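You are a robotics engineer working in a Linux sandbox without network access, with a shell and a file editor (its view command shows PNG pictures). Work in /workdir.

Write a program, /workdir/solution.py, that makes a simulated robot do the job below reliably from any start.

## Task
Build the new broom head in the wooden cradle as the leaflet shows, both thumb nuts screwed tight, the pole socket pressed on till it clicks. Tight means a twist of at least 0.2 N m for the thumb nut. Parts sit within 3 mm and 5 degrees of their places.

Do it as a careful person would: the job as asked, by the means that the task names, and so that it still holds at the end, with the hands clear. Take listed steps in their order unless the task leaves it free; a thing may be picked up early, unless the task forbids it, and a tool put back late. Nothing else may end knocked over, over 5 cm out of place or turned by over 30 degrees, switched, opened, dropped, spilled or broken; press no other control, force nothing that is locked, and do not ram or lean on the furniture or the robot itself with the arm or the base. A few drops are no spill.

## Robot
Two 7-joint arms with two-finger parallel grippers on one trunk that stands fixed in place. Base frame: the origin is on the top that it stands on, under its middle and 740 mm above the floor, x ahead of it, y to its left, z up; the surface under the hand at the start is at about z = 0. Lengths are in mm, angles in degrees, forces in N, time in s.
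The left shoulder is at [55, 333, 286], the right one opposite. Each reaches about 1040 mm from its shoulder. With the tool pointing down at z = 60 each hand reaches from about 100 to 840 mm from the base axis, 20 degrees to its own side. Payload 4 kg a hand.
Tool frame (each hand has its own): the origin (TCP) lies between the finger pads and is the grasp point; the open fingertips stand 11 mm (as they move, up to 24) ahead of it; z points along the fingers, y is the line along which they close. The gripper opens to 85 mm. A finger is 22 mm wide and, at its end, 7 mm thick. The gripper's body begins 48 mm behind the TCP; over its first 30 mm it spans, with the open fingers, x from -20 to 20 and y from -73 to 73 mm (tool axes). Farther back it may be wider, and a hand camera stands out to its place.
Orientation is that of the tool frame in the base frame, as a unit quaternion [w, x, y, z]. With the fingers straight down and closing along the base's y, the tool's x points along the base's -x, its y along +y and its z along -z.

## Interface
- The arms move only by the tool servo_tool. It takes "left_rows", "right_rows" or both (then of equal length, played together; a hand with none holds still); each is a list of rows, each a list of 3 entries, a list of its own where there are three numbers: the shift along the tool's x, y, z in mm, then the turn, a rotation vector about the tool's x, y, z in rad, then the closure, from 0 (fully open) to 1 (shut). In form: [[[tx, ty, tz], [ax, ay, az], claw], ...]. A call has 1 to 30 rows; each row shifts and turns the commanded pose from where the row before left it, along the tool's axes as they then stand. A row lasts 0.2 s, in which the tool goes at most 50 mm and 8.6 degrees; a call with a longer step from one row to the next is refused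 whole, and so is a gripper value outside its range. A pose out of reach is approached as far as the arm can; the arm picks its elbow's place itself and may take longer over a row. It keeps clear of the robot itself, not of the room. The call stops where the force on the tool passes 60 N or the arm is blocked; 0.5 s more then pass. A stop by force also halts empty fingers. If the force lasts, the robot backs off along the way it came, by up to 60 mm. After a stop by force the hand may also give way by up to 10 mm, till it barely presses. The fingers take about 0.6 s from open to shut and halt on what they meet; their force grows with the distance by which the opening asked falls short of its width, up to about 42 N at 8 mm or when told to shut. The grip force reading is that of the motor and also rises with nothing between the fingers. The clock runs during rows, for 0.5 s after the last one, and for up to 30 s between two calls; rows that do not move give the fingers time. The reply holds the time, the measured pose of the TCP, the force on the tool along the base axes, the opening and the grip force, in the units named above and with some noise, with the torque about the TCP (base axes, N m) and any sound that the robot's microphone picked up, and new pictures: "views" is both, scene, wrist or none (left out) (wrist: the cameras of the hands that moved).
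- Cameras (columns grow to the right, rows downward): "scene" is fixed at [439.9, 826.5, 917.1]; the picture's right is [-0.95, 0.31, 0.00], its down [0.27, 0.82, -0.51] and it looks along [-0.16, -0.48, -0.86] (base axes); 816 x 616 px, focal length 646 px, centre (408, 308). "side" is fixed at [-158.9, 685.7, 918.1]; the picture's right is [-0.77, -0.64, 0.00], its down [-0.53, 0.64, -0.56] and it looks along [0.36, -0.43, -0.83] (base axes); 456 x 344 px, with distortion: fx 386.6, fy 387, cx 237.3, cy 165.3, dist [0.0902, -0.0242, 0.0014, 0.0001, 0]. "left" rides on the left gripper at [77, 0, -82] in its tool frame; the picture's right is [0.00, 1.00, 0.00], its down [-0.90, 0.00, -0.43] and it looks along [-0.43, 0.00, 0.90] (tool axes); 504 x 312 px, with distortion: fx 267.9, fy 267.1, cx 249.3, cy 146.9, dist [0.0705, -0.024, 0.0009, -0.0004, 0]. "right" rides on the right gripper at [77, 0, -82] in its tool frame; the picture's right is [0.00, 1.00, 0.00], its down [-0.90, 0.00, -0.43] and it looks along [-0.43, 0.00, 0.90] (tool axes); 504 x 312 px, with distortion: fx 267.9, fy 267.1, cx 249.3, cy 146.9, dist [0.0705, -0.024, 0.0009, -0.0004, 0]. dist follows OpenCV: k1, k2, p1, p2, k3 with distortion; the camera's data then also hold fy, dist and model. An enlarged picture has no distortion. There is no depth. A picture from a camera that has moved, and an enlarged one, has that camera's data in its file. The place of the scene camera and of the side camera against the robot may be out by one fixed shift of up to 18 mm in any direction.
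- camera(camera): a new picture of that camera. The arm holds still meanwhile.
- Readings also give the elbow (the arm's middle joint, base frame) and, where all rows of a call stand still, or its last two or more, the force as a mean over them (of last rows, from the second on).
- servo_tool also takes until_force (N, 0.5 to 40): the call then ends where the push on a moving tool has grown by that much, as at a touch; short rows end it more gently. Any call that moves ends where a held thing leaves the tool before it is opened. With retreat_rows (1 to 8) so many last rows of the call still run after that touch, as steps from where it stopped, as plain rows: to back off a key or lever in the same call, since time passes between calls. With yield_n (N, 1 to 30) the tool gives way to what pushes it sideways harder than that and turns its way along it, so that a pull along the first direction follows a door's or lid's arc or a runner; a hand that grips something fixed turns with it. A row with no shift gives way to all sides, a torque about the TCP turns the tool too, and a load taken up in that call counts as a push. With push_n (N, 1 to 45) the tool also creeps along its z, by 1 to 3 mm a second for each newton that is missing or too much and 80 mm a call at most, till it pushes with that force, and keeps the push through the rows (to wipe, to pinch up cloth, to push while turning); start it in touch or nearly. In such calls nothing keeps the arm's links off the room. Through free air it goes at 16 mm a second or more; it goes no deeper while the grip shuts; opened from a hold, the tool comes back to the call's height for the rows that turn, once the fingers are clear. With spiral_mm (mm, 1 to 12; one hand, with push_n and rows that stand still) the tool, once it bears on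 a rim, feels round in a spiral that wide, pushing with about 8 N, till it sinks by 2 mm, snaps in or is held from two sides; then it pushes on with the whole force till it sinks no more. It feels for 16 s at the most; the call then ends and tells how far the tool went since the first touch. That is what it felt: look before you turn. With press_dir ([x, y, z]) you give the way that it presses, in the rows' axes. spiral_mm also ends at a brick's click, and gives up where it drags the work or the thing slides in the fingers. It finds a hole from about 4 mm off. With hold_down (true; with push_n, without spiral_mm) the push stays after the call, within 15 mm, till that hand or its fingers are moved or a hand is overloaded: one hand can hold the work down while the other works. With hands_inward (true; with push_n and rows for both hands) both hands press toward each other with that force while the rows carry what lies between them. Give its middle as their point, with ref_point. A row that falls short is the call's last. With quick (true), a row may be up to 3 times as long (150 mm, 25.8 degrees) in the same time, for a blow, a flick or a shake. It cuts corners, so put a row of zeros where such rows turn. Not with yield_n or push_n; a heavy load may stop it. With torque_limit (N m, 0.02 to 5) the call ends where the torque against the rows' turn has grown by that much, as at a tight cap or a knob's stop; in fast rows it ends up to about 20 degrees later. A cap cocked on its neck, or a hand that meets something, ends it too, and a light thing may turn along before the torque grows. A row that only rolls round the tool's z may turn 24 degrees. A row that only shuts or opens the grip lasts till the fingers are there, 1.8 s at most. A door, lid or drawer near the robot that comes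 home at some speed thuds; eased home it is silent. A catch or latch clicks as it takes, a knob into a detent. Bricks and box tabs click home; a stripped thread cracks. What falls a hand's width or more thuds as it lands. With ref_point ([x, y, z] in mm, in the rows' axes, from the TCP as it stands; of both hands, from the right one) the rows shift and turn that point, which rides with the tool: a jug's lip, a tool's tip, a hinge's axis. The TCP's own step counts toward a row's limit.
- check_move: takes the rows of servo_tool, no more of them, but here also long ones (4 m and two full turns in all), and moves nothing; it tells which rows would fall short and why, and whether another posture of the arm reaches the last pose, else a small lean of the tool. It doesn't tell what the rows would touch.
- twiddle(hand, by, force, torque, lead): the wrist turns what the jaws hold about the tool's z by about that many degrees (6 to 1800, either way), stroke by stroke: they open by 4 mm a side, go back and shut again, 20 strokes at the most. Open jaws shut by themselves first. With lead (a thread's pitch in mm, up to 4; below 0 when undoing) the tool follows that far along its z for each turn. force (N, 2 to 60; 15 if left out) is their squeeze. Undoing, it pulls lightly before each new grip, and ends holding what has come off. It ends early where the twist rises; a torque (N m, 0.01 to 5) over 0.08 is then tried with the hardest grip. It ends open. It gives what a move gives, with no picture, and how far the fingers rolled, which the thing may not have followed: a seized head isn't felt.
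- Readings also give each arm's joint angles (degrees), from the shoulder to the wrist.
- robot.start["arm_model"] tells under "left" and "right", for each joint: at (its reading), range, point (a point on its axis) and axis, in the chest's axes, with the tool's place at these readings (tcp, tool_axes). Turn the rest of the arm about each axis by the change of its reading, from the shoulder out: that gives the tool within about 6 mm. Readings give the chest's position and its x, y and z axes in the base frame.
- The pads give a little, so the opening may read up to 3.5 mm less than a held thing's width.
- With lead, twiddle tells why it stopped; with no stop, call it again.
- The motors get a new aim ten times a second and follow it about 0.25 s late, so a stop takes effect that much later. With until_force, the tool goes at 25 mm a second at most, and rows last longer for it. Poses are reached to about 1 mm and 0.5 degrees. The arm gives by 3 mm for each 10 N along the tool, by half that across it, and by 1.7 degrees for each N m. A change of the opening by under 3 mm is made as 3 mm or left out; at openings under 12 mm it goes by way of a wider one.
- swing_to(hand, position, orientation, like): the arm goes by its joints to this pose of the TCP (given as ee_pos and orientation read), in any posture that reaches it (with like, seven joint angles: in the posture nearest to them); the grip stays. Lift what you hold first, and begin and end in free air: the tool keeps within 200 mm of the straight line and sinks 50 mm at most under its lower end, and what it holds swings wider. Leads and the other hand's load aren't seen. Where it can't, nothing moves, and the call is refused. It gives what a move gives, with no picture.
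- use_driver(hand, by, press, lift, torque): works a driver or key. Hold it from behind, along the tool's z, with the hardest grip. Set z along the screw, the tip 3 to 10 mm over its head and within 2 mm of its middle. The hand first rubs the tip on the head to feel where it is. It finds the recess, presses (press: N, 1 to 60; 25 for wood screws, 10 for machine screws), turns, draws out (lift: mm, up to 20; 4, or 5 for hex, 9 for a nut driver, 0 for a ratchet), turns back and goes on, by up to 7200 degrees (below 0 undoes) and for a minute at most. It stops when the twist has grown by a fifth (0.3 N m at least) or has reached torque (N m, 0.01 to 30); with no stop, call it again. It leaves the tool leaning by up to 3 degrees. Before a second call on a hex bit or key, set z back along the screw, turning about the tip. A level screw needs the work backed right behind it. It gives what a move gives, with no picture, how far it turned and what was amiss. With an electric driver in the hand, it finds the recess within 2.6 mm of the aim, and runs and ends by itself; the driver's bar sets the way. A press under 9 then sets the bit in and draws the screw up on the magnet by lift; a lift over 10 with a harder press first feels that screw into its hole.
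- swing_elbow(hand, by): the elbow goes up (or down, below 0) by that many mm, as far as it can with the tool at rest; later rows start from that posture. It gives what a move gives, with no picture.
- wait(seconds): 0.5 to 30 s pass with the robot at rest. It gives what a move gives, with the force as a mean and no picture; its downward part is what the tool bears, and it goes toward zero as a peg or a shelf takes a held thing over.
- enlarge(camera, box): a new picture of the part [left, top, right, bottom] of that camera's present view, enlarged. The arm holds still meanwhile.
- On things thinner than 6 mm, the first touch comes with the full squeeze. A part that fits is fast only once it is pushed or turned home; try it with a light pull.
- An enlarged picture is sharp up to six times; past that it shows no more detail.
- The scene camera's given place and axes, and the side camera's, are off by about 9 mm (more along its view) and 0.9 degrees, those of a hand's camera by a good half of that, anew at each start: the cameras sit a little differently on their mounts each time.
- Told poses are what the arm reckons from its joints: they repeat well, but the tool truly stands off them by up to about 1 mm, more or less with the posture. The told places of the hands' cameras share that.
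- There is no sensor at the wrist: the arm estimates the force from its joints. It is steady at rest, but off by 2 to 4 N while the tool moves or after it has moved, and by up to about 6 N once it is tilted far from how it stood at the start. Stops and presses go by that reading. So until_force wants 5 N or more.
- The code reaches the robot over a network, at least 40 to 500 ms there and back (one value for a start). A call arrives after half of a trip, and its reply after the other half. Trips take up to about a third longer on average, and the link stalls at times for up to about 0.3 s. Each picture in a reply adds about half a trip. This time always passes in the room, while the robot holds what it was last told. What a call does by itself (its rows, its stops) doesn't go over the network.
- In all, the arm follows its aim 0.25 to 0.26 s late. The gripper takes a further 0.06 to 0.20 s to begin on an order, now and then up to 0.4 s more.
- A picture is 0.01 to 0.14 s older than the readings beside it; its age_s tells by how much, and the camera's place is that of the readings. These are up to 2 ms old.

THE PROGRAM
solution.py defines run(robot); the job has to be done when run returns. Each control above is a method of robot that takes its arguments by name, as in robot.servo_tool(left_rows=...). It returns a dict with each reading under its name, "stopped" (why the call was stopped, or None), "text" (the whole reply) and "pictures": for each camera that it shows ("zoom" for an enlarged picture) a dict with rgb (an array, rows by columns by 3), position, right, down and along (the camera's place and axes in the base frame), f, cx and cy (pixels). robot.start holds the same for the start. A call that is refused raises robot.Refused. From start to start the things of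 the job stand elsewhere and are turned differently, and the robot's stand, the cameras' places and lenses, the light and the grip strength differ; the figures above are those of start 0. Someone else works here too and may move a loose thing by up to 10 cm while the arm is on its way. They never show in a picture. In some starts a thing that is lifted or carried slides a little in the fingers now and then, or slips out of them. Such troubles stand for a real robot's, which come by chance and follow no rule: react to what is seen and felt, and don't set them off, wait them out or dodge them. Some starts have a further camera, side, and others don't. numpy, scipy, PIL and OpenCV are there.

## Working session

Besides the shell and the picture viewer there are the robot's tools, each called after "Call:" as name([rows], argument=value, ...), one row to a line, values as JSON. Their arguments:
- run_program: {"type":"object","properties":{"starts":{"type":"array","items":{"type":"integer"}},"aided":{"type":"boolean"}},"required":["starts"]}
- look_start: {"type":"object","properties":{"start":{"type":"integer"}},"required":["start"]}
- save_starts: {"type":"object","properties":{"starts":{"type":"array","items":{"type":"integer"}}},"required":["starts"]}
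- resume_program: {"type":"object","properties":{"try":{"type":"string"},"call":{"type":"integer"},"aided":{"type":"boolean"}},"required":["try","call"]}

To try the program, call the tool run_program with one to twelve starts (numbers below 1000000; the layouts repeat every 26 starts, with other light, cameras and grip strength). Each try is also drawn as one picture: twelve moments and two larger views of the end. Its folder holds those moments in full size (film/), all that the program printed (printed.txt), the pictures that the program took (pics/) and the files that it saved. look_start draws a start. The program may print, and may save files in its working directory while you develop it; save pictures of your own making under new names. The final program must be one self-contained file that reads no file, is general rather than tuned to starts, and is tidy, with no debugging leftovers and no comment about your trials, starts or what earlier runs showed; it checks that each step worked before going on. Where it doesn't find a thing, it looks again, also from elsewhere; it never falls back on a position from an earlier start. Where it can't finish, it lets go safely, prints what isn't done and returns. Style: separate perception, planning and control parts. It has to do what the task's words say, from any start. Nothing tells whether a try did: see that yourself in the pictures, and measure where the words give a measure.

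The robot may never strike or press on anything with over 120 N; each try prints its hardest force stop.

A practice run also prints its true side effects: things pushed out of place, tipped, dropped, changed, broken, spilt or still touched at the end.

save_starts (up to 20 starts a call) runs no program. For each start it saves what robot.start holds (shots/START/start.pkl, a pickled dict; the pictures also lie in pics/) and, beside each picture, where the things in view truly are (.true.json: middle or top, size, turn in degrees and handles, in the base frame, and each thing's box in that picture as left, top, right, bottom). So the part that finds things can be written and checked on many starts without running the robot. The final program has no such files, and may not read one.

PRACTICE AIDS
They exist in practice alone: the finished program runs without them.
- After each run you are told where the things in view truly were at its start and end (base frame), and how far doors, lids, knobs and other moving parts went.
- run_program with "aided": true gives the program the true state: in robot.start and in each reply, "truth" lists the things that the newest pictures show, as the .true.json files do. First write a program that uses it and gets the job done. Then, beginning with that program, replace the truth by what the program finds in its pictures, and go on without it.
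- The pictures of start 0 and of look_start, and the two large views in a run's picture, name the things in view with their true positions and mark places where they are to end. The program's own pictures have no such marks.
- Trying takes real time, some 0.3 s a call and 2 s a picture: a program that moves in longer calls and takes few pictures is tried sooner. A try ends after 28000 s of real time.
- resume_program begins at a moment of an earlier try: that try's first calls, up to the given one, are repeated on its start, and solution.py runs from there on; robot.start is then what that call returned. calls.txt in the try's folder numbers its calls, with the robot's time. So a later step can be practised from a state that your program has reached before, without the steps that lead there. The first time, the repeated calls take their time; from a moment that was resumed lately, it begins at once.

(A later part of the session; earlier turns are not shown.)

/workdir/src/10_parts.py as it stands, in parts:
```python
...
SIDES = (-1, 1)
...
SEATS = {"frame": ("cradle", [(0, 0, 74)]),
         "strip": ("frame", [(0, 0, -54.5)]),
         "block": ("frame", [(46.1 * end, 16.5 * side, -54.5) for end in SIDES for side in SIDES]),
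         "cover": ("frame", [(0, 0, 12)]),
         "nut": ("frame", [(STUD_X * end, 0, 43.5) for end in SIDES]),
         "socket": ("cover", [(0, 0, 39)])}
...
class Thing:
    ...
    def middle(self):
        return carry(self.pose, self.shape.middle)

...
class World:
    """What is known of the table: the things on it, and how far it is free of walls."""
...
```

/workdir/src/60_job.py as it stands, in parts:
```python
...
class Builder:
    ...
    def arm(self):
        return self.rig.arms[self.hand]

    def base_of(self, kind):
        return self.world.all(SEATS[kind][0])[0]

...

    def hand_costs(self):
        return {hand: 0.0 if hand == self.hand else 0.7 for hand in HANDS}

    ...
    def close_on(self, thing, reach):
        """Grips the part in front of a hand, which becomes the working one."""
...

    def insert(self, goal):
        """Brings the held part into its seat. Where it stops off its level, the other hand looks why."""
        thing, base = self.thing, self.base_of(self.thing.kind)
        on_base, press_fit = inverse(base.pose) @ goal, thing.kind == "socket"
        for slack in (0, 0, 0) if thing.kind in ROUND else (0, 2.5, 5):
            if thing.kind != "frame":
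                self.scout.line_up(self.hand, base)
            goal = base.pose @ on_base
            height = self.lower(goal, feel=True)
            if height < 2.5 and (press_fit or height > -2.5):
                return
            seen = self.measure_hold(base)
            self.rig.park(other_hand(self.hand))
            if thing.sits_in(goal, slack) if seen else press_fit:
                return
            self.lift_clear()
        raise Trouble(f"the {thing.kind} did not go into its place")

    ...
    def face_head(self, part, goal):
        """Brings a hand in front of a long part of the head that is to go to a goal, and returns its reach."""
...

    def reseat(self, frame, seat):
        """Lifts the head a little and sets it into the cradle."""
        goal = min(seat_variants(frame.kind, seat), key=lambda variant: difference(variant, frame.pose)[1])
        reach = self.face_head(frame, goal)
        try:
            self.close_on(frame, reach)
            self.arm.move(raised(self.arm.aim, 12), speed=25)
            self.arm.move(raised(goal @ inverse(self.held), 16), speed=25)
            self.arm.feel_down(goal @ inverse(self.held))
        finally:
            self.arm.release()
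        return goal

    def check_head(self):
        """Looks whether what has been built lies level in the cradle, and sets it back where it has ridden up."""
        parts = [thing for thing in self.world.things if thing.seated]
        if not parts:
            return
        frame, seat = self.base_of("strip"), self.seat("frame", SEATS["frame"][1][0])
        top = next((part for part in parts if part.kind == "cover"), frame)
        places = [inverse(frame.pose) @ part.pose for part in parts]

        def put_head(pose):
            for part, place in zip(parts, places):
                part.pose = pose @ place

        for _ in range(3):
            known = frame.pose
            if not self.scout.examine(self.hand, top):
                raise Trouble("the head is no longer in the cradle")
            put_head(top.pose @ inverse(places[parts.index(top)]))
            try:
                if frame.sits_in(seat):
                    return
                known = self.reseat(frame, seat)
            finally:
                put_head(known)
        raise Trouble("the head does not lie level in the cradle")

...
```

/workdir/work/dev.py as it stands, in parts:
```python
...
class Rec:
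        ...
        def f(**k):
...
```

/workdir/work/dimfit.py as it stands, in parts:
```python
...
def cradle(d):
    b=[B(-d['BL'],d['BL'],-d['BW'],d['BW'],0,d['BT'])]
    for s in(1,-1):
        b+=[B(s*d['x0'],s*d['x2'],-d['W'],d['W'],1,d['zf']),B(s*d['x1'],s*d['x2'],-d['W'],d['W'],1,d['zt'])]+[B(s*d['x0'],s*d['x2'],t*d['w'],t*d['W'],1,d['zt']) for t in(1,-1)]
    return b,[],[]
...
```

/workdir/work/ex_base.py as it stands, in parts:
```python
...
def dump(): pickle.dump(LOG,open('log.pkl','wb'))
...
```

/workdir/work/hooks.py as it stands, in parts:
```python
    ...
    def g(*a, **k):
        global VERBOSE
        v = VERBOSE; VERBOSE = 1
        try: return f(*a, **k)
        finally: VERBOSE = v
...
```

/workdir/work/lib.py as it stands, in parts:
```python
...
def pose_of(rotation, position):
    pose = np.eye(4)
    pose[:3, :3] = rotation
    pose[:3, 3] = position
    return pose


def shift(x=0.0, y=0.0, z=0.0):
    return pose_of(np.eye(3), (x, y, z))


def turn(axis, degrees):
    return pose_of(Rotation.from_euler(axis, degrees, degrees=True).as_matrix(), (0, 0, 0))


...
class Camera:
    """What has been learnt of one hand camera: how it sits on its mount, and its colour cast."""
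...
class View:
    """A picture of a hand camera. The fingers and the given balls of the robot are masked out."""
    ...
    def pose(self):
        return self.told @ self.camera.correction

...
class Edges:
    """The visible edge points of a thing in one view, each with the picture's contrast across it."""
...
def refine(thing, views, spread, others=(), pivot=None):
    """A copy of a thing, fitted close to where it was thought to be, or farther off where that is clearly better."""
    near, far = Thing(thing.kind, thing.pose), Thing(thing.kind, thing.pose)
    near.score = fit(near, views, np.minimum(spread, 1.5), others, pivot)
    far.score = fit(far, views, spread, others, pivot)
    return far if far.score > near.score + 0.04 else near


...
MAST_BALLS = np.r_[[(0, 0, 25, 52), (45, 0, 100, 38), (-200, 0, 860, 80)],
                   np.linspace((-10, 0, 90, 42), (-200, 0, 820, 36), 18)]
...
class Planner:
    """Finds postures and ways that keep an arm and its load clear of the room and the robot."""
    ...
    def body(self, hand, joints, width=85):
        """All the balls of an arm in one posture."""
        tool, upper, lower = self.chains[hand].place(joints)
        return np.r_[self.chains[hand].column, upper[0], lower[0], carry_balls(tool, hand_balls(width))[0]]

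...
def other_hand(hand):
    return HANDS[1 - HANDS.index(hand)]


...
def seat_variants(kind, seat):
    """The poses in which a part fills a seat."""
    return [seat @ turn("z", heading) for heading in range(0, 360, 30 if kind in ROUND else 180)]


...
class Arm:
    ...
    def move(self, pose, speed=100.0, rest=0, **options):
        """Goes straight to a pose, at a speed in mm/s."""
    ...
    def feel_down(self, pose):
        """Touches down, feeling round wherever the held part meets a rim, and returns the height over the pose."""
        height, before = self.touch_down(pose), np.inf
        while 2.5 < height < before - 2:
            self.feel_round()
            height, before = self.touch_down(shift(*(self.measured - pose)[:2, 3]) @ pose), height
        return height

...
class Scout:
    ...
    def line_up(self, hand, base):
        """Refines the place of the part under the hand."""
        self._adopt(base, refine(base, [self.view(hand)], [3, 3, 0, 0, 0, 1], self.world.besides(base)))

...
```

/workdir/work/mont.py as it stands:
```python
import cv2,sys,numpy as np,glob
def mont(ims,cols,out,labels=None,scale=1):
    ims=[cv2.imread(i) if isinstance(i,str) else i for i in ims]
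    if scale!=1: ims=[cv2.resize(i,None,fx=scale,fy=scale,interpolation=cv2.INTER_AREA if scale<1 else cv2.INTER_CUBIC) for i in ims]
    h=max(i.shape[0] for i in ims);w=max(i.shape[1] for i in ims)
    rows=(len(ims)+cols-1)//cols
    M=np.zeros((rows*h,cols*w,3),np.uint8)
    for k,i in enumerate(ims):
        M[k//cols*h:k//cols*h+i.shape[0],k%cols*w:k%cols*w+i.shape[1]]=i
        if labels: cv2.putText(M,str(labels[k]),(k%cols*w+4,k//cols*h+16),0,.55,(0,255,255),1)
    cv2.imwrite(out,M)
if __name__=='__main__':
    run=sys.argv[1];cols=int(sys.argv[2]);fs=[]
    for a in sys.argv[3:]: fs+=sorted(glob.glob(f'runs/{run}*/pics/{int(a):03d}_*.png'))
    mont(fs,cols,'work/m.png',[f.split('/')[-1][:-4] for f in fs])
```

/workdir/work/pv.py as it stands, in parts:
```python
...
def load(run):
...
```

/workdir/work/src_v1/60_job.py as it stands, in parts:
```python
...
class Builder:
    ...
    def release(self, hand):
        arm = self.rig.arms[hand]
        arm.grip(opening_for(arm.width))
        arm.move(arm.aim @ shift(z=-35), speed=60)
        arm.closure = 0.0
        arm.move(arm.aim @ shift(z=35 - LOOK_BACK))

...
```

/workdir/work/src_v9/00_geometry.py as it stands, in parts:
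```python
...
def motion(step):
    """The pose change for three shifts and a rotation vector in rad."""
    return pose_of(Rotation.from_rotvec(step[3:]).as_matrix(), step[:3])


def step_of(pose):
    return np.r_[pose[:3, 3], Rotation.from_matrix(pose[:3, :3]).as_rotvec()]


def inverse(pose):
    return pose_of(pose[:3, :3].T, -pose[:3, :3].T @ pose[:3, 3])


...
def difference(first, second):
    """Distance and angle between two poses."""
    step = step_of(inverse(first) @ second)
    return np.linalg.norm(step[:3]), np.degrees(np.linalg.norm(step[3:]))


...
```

```bash
cd /workdir/work && cat > lu2.py <<'E'
import re,glob,pickle,sys,os
from multiprocessing import Pool
from pv import *
def cases(d):
    run=d.split('/')[-1]
    try: N=open(d+'/notes.txt').read().splitlines()
    except: return []
    if not os.path.exists(d+'/log.pkl'): return []
    kind=None;todo=[]
    for l in N:
        m=re.match(r'\[(\d+)\] inspect (\w+)',l)
        if m: kind=m.group(2)
        m=re.match(r'\[(\d+)\] line_up (\w+) \w None sup ([\d.]+).*TRUE-EST \[(.*?)\]',l)
        if m and kind in('nut','cover'): todo.append((int(m.group(1)),kind,np.array(m.group(4).split(),float)))
    if not todo: return []
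    L,S=pickle.load(open(d+'/log.pkl','rb'));st=L[0][2];R=dict(st);out=[];pl=Planner(st,World(st))
    idx={i:(k,e) for i,k,e in todo}
    for i,(n,k,o) in enumerate(L):
        R.update(o)
        if i in idx:
            h=k['camera'];p=o['pictures'][h];oh=other_hand(h)
            tool=pose_of(Rotation.from_quat(np.roll(R[h+'_orientation'],-1)).as_matrix(),R[h+'_ee_pos'])
            out.append(dict(run=run,i=i,kind=idx[i][0],err=idx[i][1],hand=h,pic=p,tool=tool,w=R[h+'_gripper_width'],
              robot=np.r_[MAST_BALLS,pl.body(h,R[h+'_joint angles'])[:15],pl.body(oh,R[oh+'_joint angles'])]*[1,1,1,.9],state=S[i],truth=o.get('truth',[])))
    return out
if __name__=='__main__':
    ds=[d for d in sorted(glob.glob('/workdir/runs/0*_start*')) if int(d.split('/')[-1][:3])>=38]
    with Pool(4) as p: C=sum(p.map(cases,ds),[])
    pickle.dump(C,open('lineups.pkl','wb'));print(len(C))
E
nproc; time python3 lu2.py
cat > lu3.py <<'E'
from pv import *
C=pickle.load(open('lineups.pkl','rb'))
def mk(c):
    cam=Camera();cam.correction,cam.table_pixels=c['state']['cams'][c['hand']]
    v=View(c['pic'],cam,c['tool'],c['w'],c['robot']);v.rgb=c['pic']['rgb']
    T=[]
    for k,p,s in c['state']['things']: T.append(Thing(k,p));T[-1].seated=s
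    return v,T
if __name__=='__main__':
    N=sorted([c for c in C if c['kind']=='nut'],key=lambda c:-np.hypot(*c['err'][:2]))
    seen=set();ims=[]
    for c in N:
        if c['run'] in seen: continue
        seen.add(c['run']);print(c['run'],c['i'],c['err'])
        v,T=mk(c);f=[t for t in T if t.kind=='frame'][0]
        tr=[x for x in c['truth'] if x['name']=='slotted frame'][0]
        f.pose=shift(*(np.array(tr['centre'])-f.middle)*[1,1,0])@f.pose
        im=cv2.resize(np.ascontiguousarray(v.rgb[...,::-1]),None,fx=1.5,fy=1.5,interpolation=cv2.INTER_CUBIC)
        e=Edges(v,f,[t for t in T if t is not f],0)
        for a in e.pixels: im[int(a[1]*1.5),int(a[0]*1.5)]=(0,0,255)
        ims.append(im)
        if len(ims)==6: break
    cv2.imwrite('lu.png',np.vstack([np.hstack(ims[i:i+2]) for i in (0,2,4)]))
E
python3 lu3.py
```

```text
2
164
048_start26149 382 [-1.4  7.5  0.6]
042_start7948 678 [ 0.2 -5.6  0.6]
040_start2711 547 [-1.9  4.3  0.6]
041_start5256 304 [-1.1 -3.1  0.6]
044_start10432 399 [-2.   2.5  0.6]
046_start13114 605 [-3.   1.   0.6]
real	0m17.413s
user	0m5.703s
sys	0m3.687s
```

View /workdir/work/lu.png

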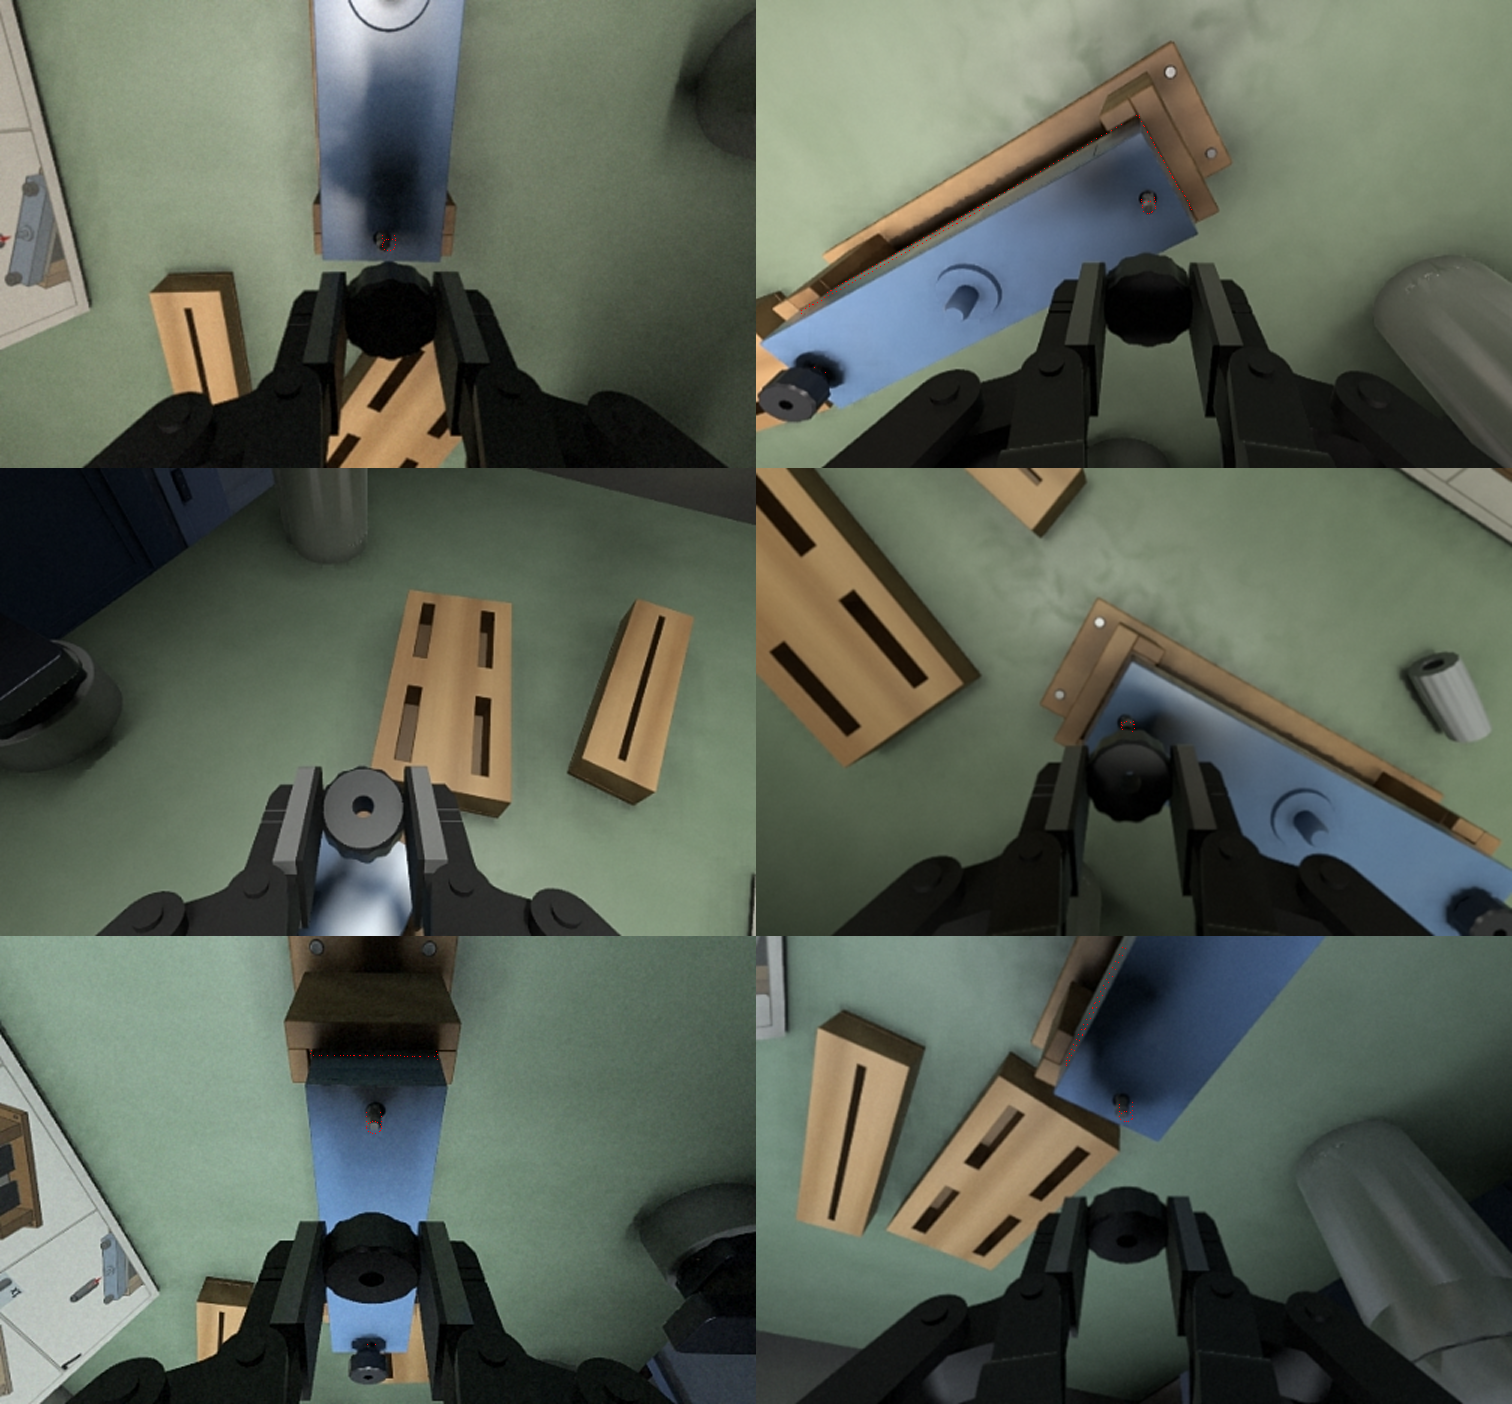

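```bash
cd /workdir/work && cat > lu4.py <<'E'
from lu3 import *
N=[c for c in C if c['kind']=='nut']
print([x for x in N[0]['truth'] if x['name'] in('slotted frame','head cover')])
E={k:[] for k in('frame now','cover before','cover fitted','cradle','truecover')}
for c in N:
    v,T=mk(c);g=lambda k:[t for t in T if t.kind==k][0]
    tr=[x for x in c['truth'] if x['name']=='slotted frame']
    tc=[x for x in c['truth'] if x['name']=='head cover']
    if not tr or not tc: continue
    tr=tr[0];P=shift(*tr['centre'])@turn('z',tr.get('yaw',tr.get('turn')))
    Pc=shift(*tc[0]['centre'])@turn('z',tc[0].get('yaw',tc[0].get('turn')))
    nut=min([t for t in T if t.kind=='nut'],key=lambda t:np.linalg.norm(t.middle-c['tool'][:3,3]))
    def stud(P): return min([(P@shift(s*102))[:2,3] for s in SIDES],key=lambda p:np.linalg.norm(p-nut.middle[:2]))
    def lu(k):
        s=refine(g(k),[v],[3,3,0,0,0,1],[t for t in T if t is not g(k)]);return (s.pose if s.score>.45 else g(k).pose),s.score
    t=stud(P)
    a=lu('frame');b=lu('cover')
    for k,p in zip(E,(a[0],g('cover').pose,b[0],g('cradle').pose,Pc)): E[k].append(np.linalg.norm(stud(p)-t))
    if E['cover fitted'][-1]>2.5: print(c['run'],c['i'],stud(b[0])-t,'sup %.2f'%b[1],'before',stud(g('cover').pose)-t,'frame',stud(a[0])-t,'truecover',stud(Pc)-t)
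for k,e in E.items(): print(k,len(e),np.percentile(e,[50,75,90,97,100]))
E
python3 lu4.py
```

```text
[{'name': 'slotted frame', 'centre': [299.0, -89.0, 99.0], 'size': [228.0, 56.0, 49.0], 'yaw': -90.0, 'tilt': 0, 'foot_top_z': [74.0, 123.0]}, {'name': 'head cover', 'centre': [299.0, -88.0, 109.0], 'size': [228.0, 56.0, 45.0], 'yaw': 90.0, 'tilt': 0, 'foot_top_z': [86.0, 131.0]}]
038_start626 281 [ 2.23 -2.92] sup 0.62 before [ 0.96 -1.42] frame [ 0.33 -2.79] truecover [ 0. -1.]
039_start874 311 [3.39 1.9 ] sup 0.49 before [3.03 1.95] frame [-0.64 -0.18] truecover [-1. -1.]
039_start929 277 [ 2.83 -3.99] sup 0.66 before [ 0.18 -1.25] frame [ 0.25 -2.4 ] truecover [ 1. -1.]
040_start2657 249 [ 0.94 -2.89] sup 0.80 before [ 0.85 -0.97] frame [ 0.54 -1.48] truecover [ 0. -1.]
040_start2711 547 [ 2.48 -1.18] sup 0.00 before [ 2.48 -1.18] frame [ 1.3  -4.27] truecover [1. 0.]
041_start5256 304 [-0.36  2.86] sup 0.66 before [2.63 1.79] frame [1.06 3.08] truecover [1. 0.]
048_start26149 416 [-0.16  3.06] sup 0.80 before [-1.54 -1.16] frame [-1.01 -7.55] truecover [0. 1.]
frame now 111 [1.26 2.07 3.96 7.55 7.62]
cover before 111 [1.51 2.14 3.08 3.99 4.68]
cover fitted 111 [1.25 1.9  2.36 3.05 4.89]
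cradle 111 [1.42 1.8  2.02 2.39 2.62]
truecover 111 [1.   1.41 1.41 2.03 2.05]
```

```bash
cd /workdir && grep -n "SEATS\|base_of\|SEAT_DEPTH\|def hover" src/*.py; cat src/40_control.py
```

```text
src/10_parts.py:45:SEATS = {"frame": ("cradle", [(0, 0, 74)]),
src/25_fallen.py:283:    slotted = (thing.kind + " holder", SEATS[thing.kind][0], "cover" if thing.kind == "socket" else None)
src/35_grasps.py:7:SEAT_DEPTH = {"frame": 8, "strip": 67, "block": 67, "cover": 37, "nut": 6, "socket": 6}
src/35_grasps.py:186:def hover(kind, tool):
src/35_grasps.py:188:    return raised(tool, SEAT_DEPTH[kind] + (30 if kind == "cover" else 50))
src/50_scout.py:187:        for kind in SEATS:
src/50_scout.py:191:        if set(self.take_stock(views, world.bounds(point, 260))) & set(SEATS):
src/60_job.py:22:        self.to_do = [(kind, place) for kind, (_, places) in SEATS.items() for place in places]
src/60_job.py:28:    def base_of(self, kind):
src/60_job.py:29:        return self.world.all(SEATS[kind][0])[0]
src/60_job.py:32:        return self.base_of(kind).pose @ shift(*place)
src/60_job.py:142:        arm, depth, tool = self.arm, SEAT_DEPTH[self.thing.kind], goal @ inverse(self.held)
src/60_job.py:158:        thing, base = self.thing, self.base_of(self.thing.kind)
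src/60_job.py:250:        for seat in [self.seat(thing.kind, place) for place in SEATS[thing.kind][1]]:
src/60_job.py:258:        likely = [self.seat(kind, place) for place in SEATS[kind][1] if not self.occupant(kind, place)]
src/60_job.py:343:        frame, seat = self.base_of("strip"), self.seat("frame", SEATS["frame"][1][0])
src/60_job.py:369:        cover = self.base_of("socket")
src/60_job.py:370:        offset = self.scout.off_centre(self.hand, cover, self.base_of("frame"))
src/60_job.py:387:        point = trouble.point if isinstance(trouble, Dropped) else (thing or self.base_of(kind)).middle
# ======================================================================================
# Control
# ======================================================================================

def closure_for(width):
    return float(np.clip(1 - width / 85, 0, 1))


class Arm:
    """Moves one arm and keeps track of its commanded pose."""

    def __init__(self, robot, readings, hand):
        self.robot, self.readings, self.hand = robot, readings, hand
        self.aim = self.measured
        self.closure = 0.0
        self.held_width = None

    @property
    def measured(self):
        rotation = Rotation.from_quat(np.roll(self.readings[self.hand + "_orientation"], -1))
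        return pose_of(rotation.as_matrix(), self.readings[self.hand + "_ee_pos"])

    @property
    def joints(self):
        return np.array(self.readings[self.hand + "_joint angles"])

    @property
    def width(self):
        return self.readings[self.hand + "_gripper_width"]

    def _call(self, control, **arguments):
        before = self.measured
        try:
            reply = getattr(self.robot, control)(**arguments)
        except self.robot.Refused as refusal:
            raise NoWay(f"the {self.hand} arm refused a move: {refusal}") from refusal
        self.readings.update(reply)
        if reply["stopped"]:
            self.aim = self.measured
        if self.held_width and (self.width < self.held_width - 4 or "left the tool" in (reply["stopped"] or "")):
            self.aim, self.held_width = self.measured, None
            raise Dropped((before + self.aim)[:3, 3] / 2)
        return reply

    def swing(self, pose, joints):
        quaternion = np.roll(Rotation.from_matrix(pose[:3, :3]).as_quat(), 1)
        reply = self._call("swing_to", hand=self.hand, position=pose[:3, 3].tolist(),
                           orientation=quaternion.tolist(), like=joints.tolist())
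        if not reply["stopped"]:
            self.aim = pose
        return reply

    def move(self, pose, speed=100.0, rest=0, **options):
        """Goes straight to a pose, at a speed in mm/s."""
        distance, angle = difference(self.aim, pose)
        count = int(max(1, np.ceil(distance / (speed * 0.2)), np.ceil(angle / 6)))
        step = step_of(inverse(self.aim) @ pose) / count
        spin = Rotation.from_rotvec(step[3:])
        rows = [[(spin ** -i).apply(step[:3]).tolist(), step[3:].tolist(), self.closure] for i in range(count)]
        rows += [[[0, 0, 0], [0, 0, 0], self.closure]] * rest
        for first in range(0, len(rows), 30):
            reply = self._call("servo_tool", **{self.hand + "_rows": rows[first:first + 30]}, **options)
            if reply["stopped"]:
                return reply
        self.aim = self.measured if "push_n" in options else pose
        return reply

    def home_in(self, pose, **options):
        """Goes to a pose from where the tool is measured to be, which takes out the drift of earlier moves."""
        self.aim = self.measured
        return self.move(pose, **options)

    def touch_down(self, pose):
        """Goes down till it touches, a little past the pose at most, and returns its height over the pose."""
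        far = self.measured[2, 3] - pose[2, 3] > 20
        if not (far and self.home_in(raised(pose, 16), speed=20, until_force=6)["stopped"]):
            self.home_in(raised(pose, -9), speed=10, until_force=6)
        return self.measured[2, 3] - pose[2, 3]

    def feel_round(self):
        """Presses down and goes round in a spiral till the held part sinks in."""
        self.move(self.aim, rest=2, push_n=10, spiral_mm=3.5, press_dir=(-self.aim[2, :3]).tolist())

    def feel_down(self, pose):
        """Touches down, feeling round wherever the held part meets a rim, and returns the height over the pose."""
        height, before = self.touch_down(pose), np.inf
        while 2.5 < height < before - 2:
            self.feel_round()
            height, before = self.touch_down(shift(*(self.measured - pose)[:2, 3]) @ pose), height
        return height

    def grip(self, width):
        self.held_width = None
        if self.closure != closure_for(width):
            self.closure = closure_for(width)
            self.move(self.aim)

    def release(self, back=LOOK_BACK):
        """Opens the fingers and backs off along them."""
        self.grip(opening_for(self.width))
        self.move(self.aim @ shift(z=-35), speed=60)
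        self.closure = 0.0
        self.move(self.aim @ shift(z=35 - back))

    def screw(self, degrees, torque, lead):
        reply = self._call("twiddle", hand=self.hand, by=degrees, force=20, torque=torque, lead=lead)
        self.aim, self.closure = self.measured, closure_for(self.width)
        return reply

    def picture(self, box=None):
        if box is None:
            return self.robot.camera(camera=self.hand)["pictures"][self.hand]
        return self.robot.enlarge(camera=self.hand, box=box)["pictures"]["zoom"]


class Rig:
    """Both arms, moved along planned ways."""

    def __init__(self, robot, world):
        self.robot = robot
        readings = dict(robot.start)
        self.arms = {hand: Arm(robot, readings, hand) for hand in HANDS}
        self.planner = Planner(robot.start, world)
        self.loads = {hand: np.zeros((0, 4)) for hand in HANDS}
        self.bumps = 0

    def balls(self, hand):
        return np.r_[hand_balls(self.arms[hand].width), self.loads[hand]]

    def surroundings(self, hand, without=()):
        other = self.arms[other_hand(hand)]
        return self.planner.surroundings(hand, without, other.joints, other.width)

    def _swing(self, hand, pose, joints):
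        """Follows a straight joint path, in shorter and shorter pieces where the arm refuses it as a whole."""
        arm = self.arms[hand]
        try:
            reply = arm.swing(pose, joints)
        except NoWay:
            if np.abs(joints - arm.joints).max() > 20:
                middle = (arm.joints + joints) / 2
                self._swing(hand, self.planner.chains[hand].place(middle)[0][0], middle)
                return np.abs(arm.joints - middle).max() < 12 and self._swing(hand, pose, joints)
            reply = arm.home_in(pose)
            if difference(arm.measured, pose)[0] > 8:
                arm.aim = arm.measured
                raise
        if reply["stopped"]:
            self.bumps += 1
            raise Trouble(f"the {hand} arm was stopped on its way")
        return True

    def _follow(self, hand, pose, joints):
        """Swings to a goal, planning anew where the arm takes another posture; False where there is no way."""
        arm, chain = self.arms[hand], self.planner.chains[hand]
        for _ in range(6):
            way = self.planner.way(hand, arm.joints, joints, self.balls(hand), self.surroundings(hand))
            if way is None:
                break
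            try:
                if all(self._swing(hand, chain.place(waypoint)[0][0], waypoint)
                       and np.abs(arm.joints - waypoint).max() < 12 for waypoint in way[:-1]):
                    if self._swing(hand, pose, joints):
                        return True
            except NoWay:
                break
        return False

    def travel(self, hand, goals):
        """Swings to the first goal (tool pose, joint angles) that there is a way to, and returns its index."""
        for index in itertools.islice(itertools.cycle(range(min(len(goals), 6))), 12):
            if self._follow(hand, *goals[index]):
                return index
        raise NoWay(f"no way was found for the {hand} arm")

    def ranked(self, hand, poses, least_gap):
        """The best posture for each of the poses that can be reached, the easiest first."""
        balls, surroundings, goals = self.balls(hand), self.surroundings(hand), []
        for pose in poses:
            cost, joints = self.planner.postures(hand, [pose], balls, surroundings, least_gap)
            if len(cost):
                cost = cost + np.abs(joints - self.arms[hand].joints).max(1) / 90
                goals.append((cost.min(), pose, joints[cost.argmin()]))
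        return [goal[1:] for goal in sorted(goals, key=lambda goal: goal[0])]

    def park(self, hand):
        """Takes an empty hand up and out of the way."""
        if not self.arms[hand].held_width and np.abs(self.arms[hand].joints - PARKED)[:6].max() > 25:
            self.travel(hand, [(self.planner.chains[hand].place(PARKED)[0][0], PARKED)])


def camera_pose(eye, target, heading):
    """The tool pose that looks from eye at target, with the top of the picture toward a heading."""
    along = unit(np.subtract(target, eye))
    right = unit(np.cross(along, turn("z", heading)[:3, 0]))
    return pose_of(np.c_[right, np.cross(along, right), along], eye) @ inverse(CAMERA_MOUNT)
```

```bash
cd /workdir/work && cat > lu5.py <<'E'
from lu3 import *
N=[c for c in C if c['kind']=='nut']
E={};ims=[]
for c in N:
    v,T=mk(c);g=lambda k:[t for t in T if t.kind==k][0]
    tr=[x for x in c['truth'] if x['name']=='slotted frame'][0];P=shift(*tr['centre'])@turn('z',tr['yaw'])
    nut=min([t for t in T if t.kind=='nut'],key=lambda t:np.linalg.norm(t.middle-c['tool'][:3,3]))
    def stud(P): return min([(P@shift(s*102))[:2,3] for s in SIDES],key=lambda p:np.linalg.norm(p-nut.middle[:2]))
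    def lu(k,pose=None,spread=[3,3,0,0,0,1]):
        th=g(k) if pose is None else Thing(k,pose)
        s=refine(th,[v],spread,[t for t in T if t is not g(k)]);return (s.pose if s.score>.45 else th.pose)
    t=stud(P);cr=stud(g('cradle').pose)
    cf=stud(lu('cover'));cb=stud(g('cover').pose);cn=stud(lu('cover',g('cradle').pose@shift(z=86)));fn=stud(lu('frame',g('cradle').pose@shift(z=74)))
    cn2=stud(lu('cover',g('cradle').pose@shift(z=86),[2,2,0,0,0,.5]))
    R={'cradle':cr,'cf':cf,'cn':cn,'cn2':cn2,'fn':fn,'mean cr cf':(cr+cf)/2,'mean cr cn':(cr+cn)/2,'med cr cf cb':np.median([cr,cf,cb],0),'med cr cn fn':np.median([cr,cn,fn],0),'mean cr fn':(cr+fn)/2,'mean cr cn fn':(cr+cn+fn)/3}
    for k,p in R.items(): E.setdefault(k,[]).append(p-t)
    if np.linalg.norm(cf-t)>3:
        im=cv2.resize(np.ascontiguousarray(v.rgb[...,::-1]),None,fx=1.5,fy=1.5,interpolation=cv2.INTER_CUBIC)
        e=Edges(v,Thing('cover',lu('cover')),[x for x in T if x is not g('cover')],0)
        for a in e.pixels: im[int(a[1]*1.5),int(a[0]*1.5)]=(0,0,255)
        ims.append(im);print(c['run'],c['hand'],cf-t,cn-t,cr-t)
H=np.array([c['hand']=='left' for c in N])
for k,e in E.items():
    e=np.array(e);d=e.copy();d[H]-=e[H].mean(0);d[~H]-=e[~H].mean(0)
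    print('%-14s'%k,np.percentile(np.linalg.norm(e,axis=1),[50,75,90,97,100]),e[H].mean(0),e[~H].mean(0),np.percentile(np.linalg.norm(d,axis=1),[50,75,90,97,100]))
cv2.imwrite('lu.png',np.vstack([np.hstack(ims[i:i+2]) for i in (0,2)]))
E
python3 lu5.py
```

```text
038_start626 right [ 2.23 -2.92] [ 2.01 -0.52] [-0.56 -0.58]
039_start874 right [3.39 1.9 ] [-1.9  -1.09] [ 0.75 -0.23]
039_start929 left [ 2.83 -3.99] [ 2.82 -4.01] [ 0.05 -2.25]
040_start2657 left [ 0.94 -2.89] [ 0.92 -0.79] [ 1.23 -0.24]
048_start26149 left [-0.16  3.06] [-0.16  3.06] [-1.   -0.19]
cradle         [1.42 1.8  2.02 2.39 2.62] [ 0.47 -0.38] [0.21 0.01] [1.34 1.73 2.02 2.28 2.69]
cf             [1.25 1.9  2.36 3.05 4.89] [0.51 0.14] [0.11 0.12] [1.24 1.76 2.17 3.04 4.74]
cn             [1.23 1.78 2.19 2.47 4.9 ] [0.47 0.17] [-0.01  0.05] [1.21 1.71 2.09 2.51 4.79]
cn2            [1.2  1.75 2.17 2.46 3.42] [0.42 0.22] [0.04 0.06] [1.2  1.66 2.06 2.52 3.4 ]
fn             [1.12 1.52 2.15 2.42 3.83] [ 0.33 -0.3 ] [ 0.11 -0.26] [1.04 1.5  2.   2.26 3.76]
mean cr cf     [0.93 1.29 1.67 1.99 3.44] [ 0.49 -0.12] [0.16 0.07] [0.93 1.22 1.62 1.93 3.15]
mean cr cn     [0.92 1.26 1.65 1.86 3.44] [ 0.47 -0.11] [0.1  0.03] [0.9  1.21 1.58 1.82 3.17]
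med cr cf cb   [1.17 1.55 1.88 2.56 3.58] [ 0.51 -0.26] [ 0.23 -0.01] [1.14 1.46 1.88 2.21 3.39]
med cr cn fn   [0.97 1.26 1.58 2.18 2.66] [ 0.39 -0.29] [ 0.14 -0.05] [0.88 1.23 1.47 2.09 2.67]
mean cr fn     [0.95 1.26 1.61 2.26 2.51] [ 0.4  -0.34] [ 0.16 -0.13] [0.83 1.22 1.56 2.   2.51]
mean cr cn fn  [0.86 1.22 1.51 1.79 3.07] [ 0.42 -0.17] [ 0.11 -0.07] [0.8  1.11 1.4  1.82 2.79]
```

View /workdir/work/lu.png

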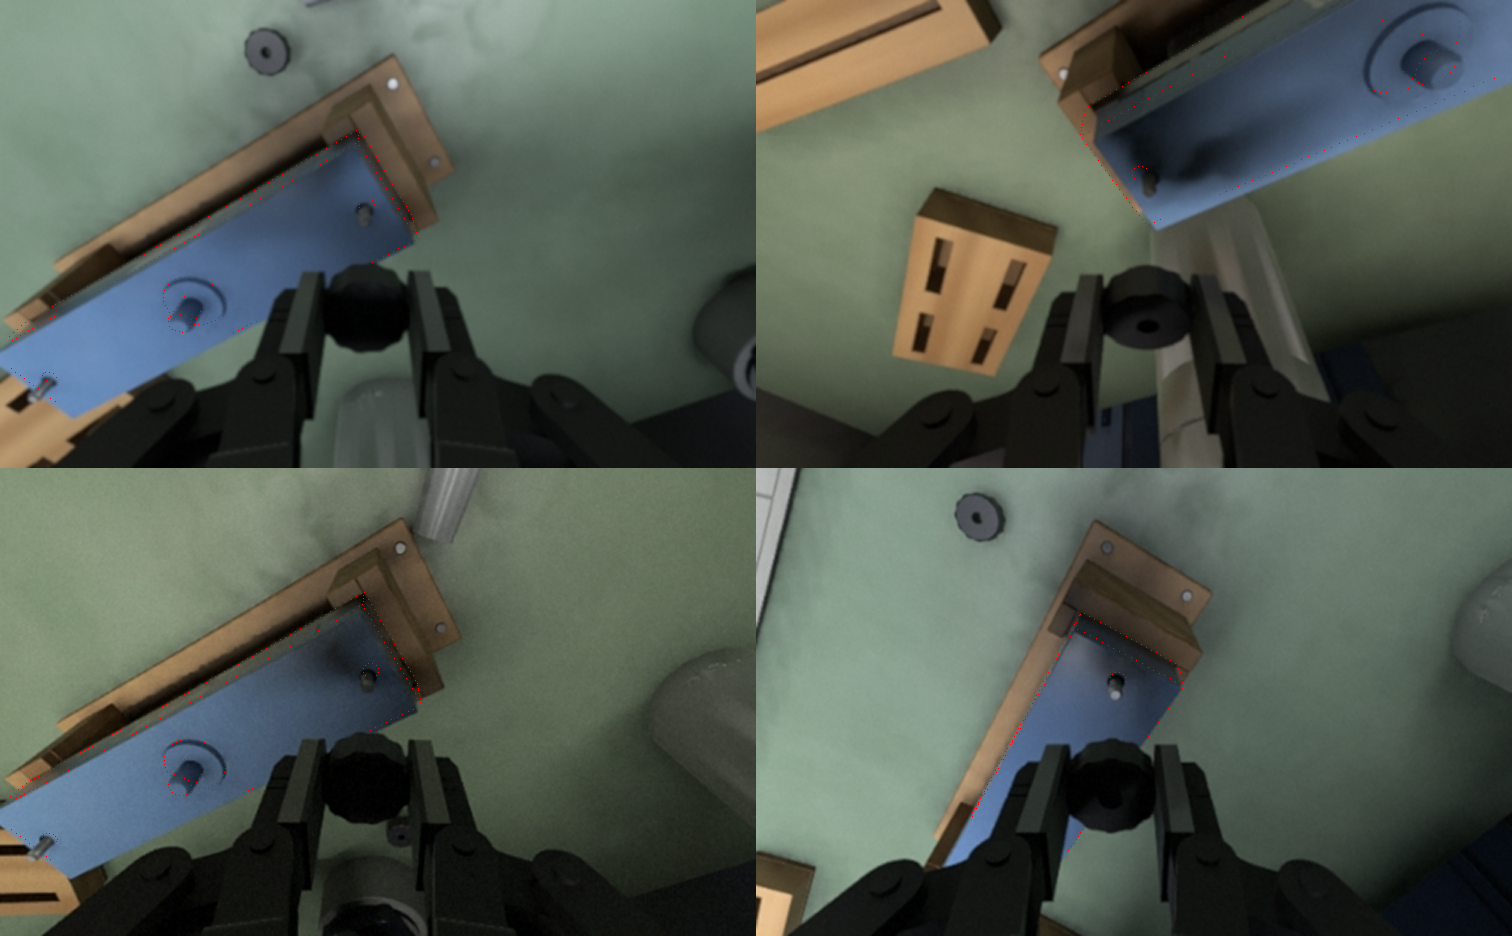

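```bash
cd /workdir/work && cat > lu6.py <<'E'
from lu3 import *
E={}
for c in [c for c in C if c['kind']=='cover']:
    v,T=mk(c);g=lambda k:[t for t in T if t.kind==k][0]
    tr=[x for x in c['truth'] if x['name']=='slotted frame']
    if not tr: continue
    P=shift(*tr[0]['centre'])@turn('z',tr[0]['yaw'])
    def studs(P): return np.array(sorted([(P@shift(s*102))[:2,3] for s in SIDES],key=lambda p:p[1]))
    t,cr,f=studs(P),studs(g('cradle').pose),studs(g('frame').pose)
    for k,p in {'cradle':cr,'last':f,'mean':(cr+f)/2}.items(): E.setdefault(k,[]).append(np.linalg.norm(p-t,axis=1).max())
for k,e in E.items(): print(k,len(e),np.percentile(e,[50,75,90,97,100]))
E
python3 lu6.py; grep -n "def motion\|def step_of\|def difference" -A6 ../src/00_geometry.py; grep -n "def seat_variants" -A8 ../src/35_grasps.py; tail -25 hooks.py; cat exp2.py; cat exp1.py
```

```text
cradle 53 [1.39 1.68 2.2  2.65 2.8 ]
last 53 [1.27 2.34 2.72 3.45 3.63]
mean 53 [1.18 1.57 2.25 2.53 2.67]
54:def motion(step):
55-    """The pose change for three shifts and a rotation vector in rad."""
56-    return pose_of(Rotation.from_rotvec(step[3:]).as_matrix(), step[:3])
57-
58-
59:def step_of(pose):
60-    return np.r_[pose[:3, 3], Rotation.from_matrix(pose[:3, :3]).as_rotvec()]
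61-
62-
63-def inverse(pose):
64-    return pose_of(pose[:3, :3].T, -pose[:3, :3].T @ pose[:3, 3])
65-
--
76:def difference(first, second):
77-    """Distance and angle between two poses."""
78-    step = step_of(inverse(first) @ second)
79-    return np.linalg.norm(step[:3]), np.degrees(np.linalg.norm(step[3:]))
80-
81-
82-def raised(pose, height):
181:def seat_variants(kind, seat):
182-    """The poses in which a part fills a seat."""
183-    return [seat @ turn("z", heading) for heading in range(0, 360, 30 if kind in ROUND else 180)]
184-
185-
186-def hover(kind, tool):
187-    """The tool's pose high over a seat, from where the part is lined up."""
188-    return raised(tool, SEAT_DEPTH[kind] + (30 if kind == "cover" else 50))
189-
    def _ri(s, kind, place):
        if kind in RIDE:
            off = RIDE.pop(kind); parts = [t for t in s.world.things if t.seated]; frame = s.base_of('strip')
            s.reseat(frame, s.seat('frame', SEATS['frame'][1][0]) @ shift(*off[:2]) @ turn('z', off[2])); note('RIDDEN')
            s.check_head()
        _inst2(s, kind, place)
    Builder.install = _ri
if globals().get('CHECK_FIRST'):
    _bu3 = Builder.build
    def _cf(s):
        for t in s.world.things: t.seated = t.seated or t.kind in CHECK_FIRST
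        s.to_do = [e for e in s.to_do if e[0] not in CHECK_FIRST]; s.check_head(); _bu3(s)
    Builder.build = _cf
_verbose(Builder, 'drag')
_co = Builder.close_on
def _co2(s, thing, reach):
    try: return _co(s, thing, reach)
    except Trouble:
        a = s.rig.arms[reach.hand]; tool = thing.pose @ reach.grasp.pose
        note('Error close_on off', _st(inverse(tool) @ a.measured), 'w', a.width, reach.grasp.width, 'tipz', carry(a.measured @ shift(z=fingertip(a.width)), tip_corners(a.width - 16))[:, 2].min().round(1), 'grasp', _st(reach.grasp.pose)); raise
Builder.close_on = _co2
def _tc(k):
    return [x['centre'][:2] for n, kk, o in LOG[-5:] for x in o.get('truth', []) if KINDS.get(x['name']) == k][-1:]
_wrap(Scout, 'off_centre', lambda s, a, r, pre: 1 if pre is None else f'{r} true {_tc("cover")}')
_verbose(Builder, 'centre_head')
RESUME = ('044_start10520', 329)
MAX_TROUBLES = 6
STOP_AFTER = 'cover'
LOST = [309.65, 306.75, 231.3]
MAX_TROUBLES = 14
SKIP_NUTS = 1
import random as _r
DROP = {k: [None] * _r.randrange(COUNTS[k]) + [(_r.uniform(0, 0.8), _r.choice([0, 0, 15, -15]))] for k in _r.sample(list(SEATS), 4)}
```

```bash
cd /workdir && python3 - <<'E'
p='src/60_job.py';s=open(p).read()
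def sub(a,b):
    global s
    assert s.count(a)==1,a
    s=s.replace(a,b)
sub('''    def hand_costs(self):
''','''    def frame_seat(self):
        """The frame's place in the cradle, the way round that the frame lies."""
        frame, seat = self.base_of("strip"), self.seat("frame", SEATS["frame"][1][0])
        return min(seat_variants(frame.kind, seat), key=lambda variant: difference(variant, frame.pose)[1])

    def hand_costs(self):
''')
sub('''    def insert(self, goal):
''','''    def line_up(self, base):
        """Refines the place of the part under the hand. Where the cover hides the frame, its seat counts for half."""
        kind = self.thing.kind
        if kind == "nut":
            base.pose = self.frame_seat()
        if kind != "frame":
            self.scout.line_up(self.hand, base)
        if kind in ("cover", "nut"):
            base.pose = midway(base.pose, self.frame_seat())

    def insert(self, goal):
''')
sub('''            if thing.kind != "frame":
                self.scout.line_up(self.hand, base)
            goal = base.pose @ on_base
''','''            self.line_up(base)
            goal = base.pose @ on_base
''')
sub('''    def reseat(self, frame, seat):
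        """Lifts the head a little and sets it into the cradle."""
        goal = min(seat_variants(frame.kind, seat), key=lambda variant: difference(variant, frame.pose)[1])
        reach = self.face_head(frame, goal)
        try:
            self.close_on(frame, reach)
            self.arm.move(raised(self.arm.aim, 12), speed=25)
            self.arm.move(raised(goal @ inverse(self.held), 16), speed=25)
            self.arm.feel_down(goal @ inverse(self.held))
        finally:
            self.arm.release()
        return goal
''','''    def reseat(self, frame, seat):
        """Lifts the head a little and sets it into the cradle."""
        reach = self.face_head(frame, seat)
        try:
            self.close_on(frame, reach)
            self.arm.move(raised(self.arm.aim, 12), speed=25)
            self.arm.move(raised(seat @ inverse(self.held), 16), speed=25)
            self.arm.feel_down(seat @ inverse(self.held))
        finally:
            self.arm.release()
''')
sub('''        frame, seat = self.base_of("strip"), self.seat("frame", SEATS["frame"][1][0])
        top = next''','''        frame, seat = self.base_of("strip"), self.frame_seat()
        top = next''')
sub('''                known = self.reseat(frame, seat)
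''','''                self.reseat(frame, seat)
                known = seat
''')
open(p,'w').write(s)
p='src/00_geometry.py';s=open(p).read()
sub('''def raised(pose, height):
''','''def midway(first, second):
    return first @ motion(step_of(inverse(first) @ second) / 2)


def raised(pose, height):
''')
open(p,'w').write(s)
E
grep -n "midway" src/*.py; awk 'length>120' src/*.py; work/build.sh work/exp0.py
```

```text
src/00_geometry.py:82:def midway(first, second):
src/60_job.py:169:            base.pose = midway(base.pose, self.frame_seat())
```

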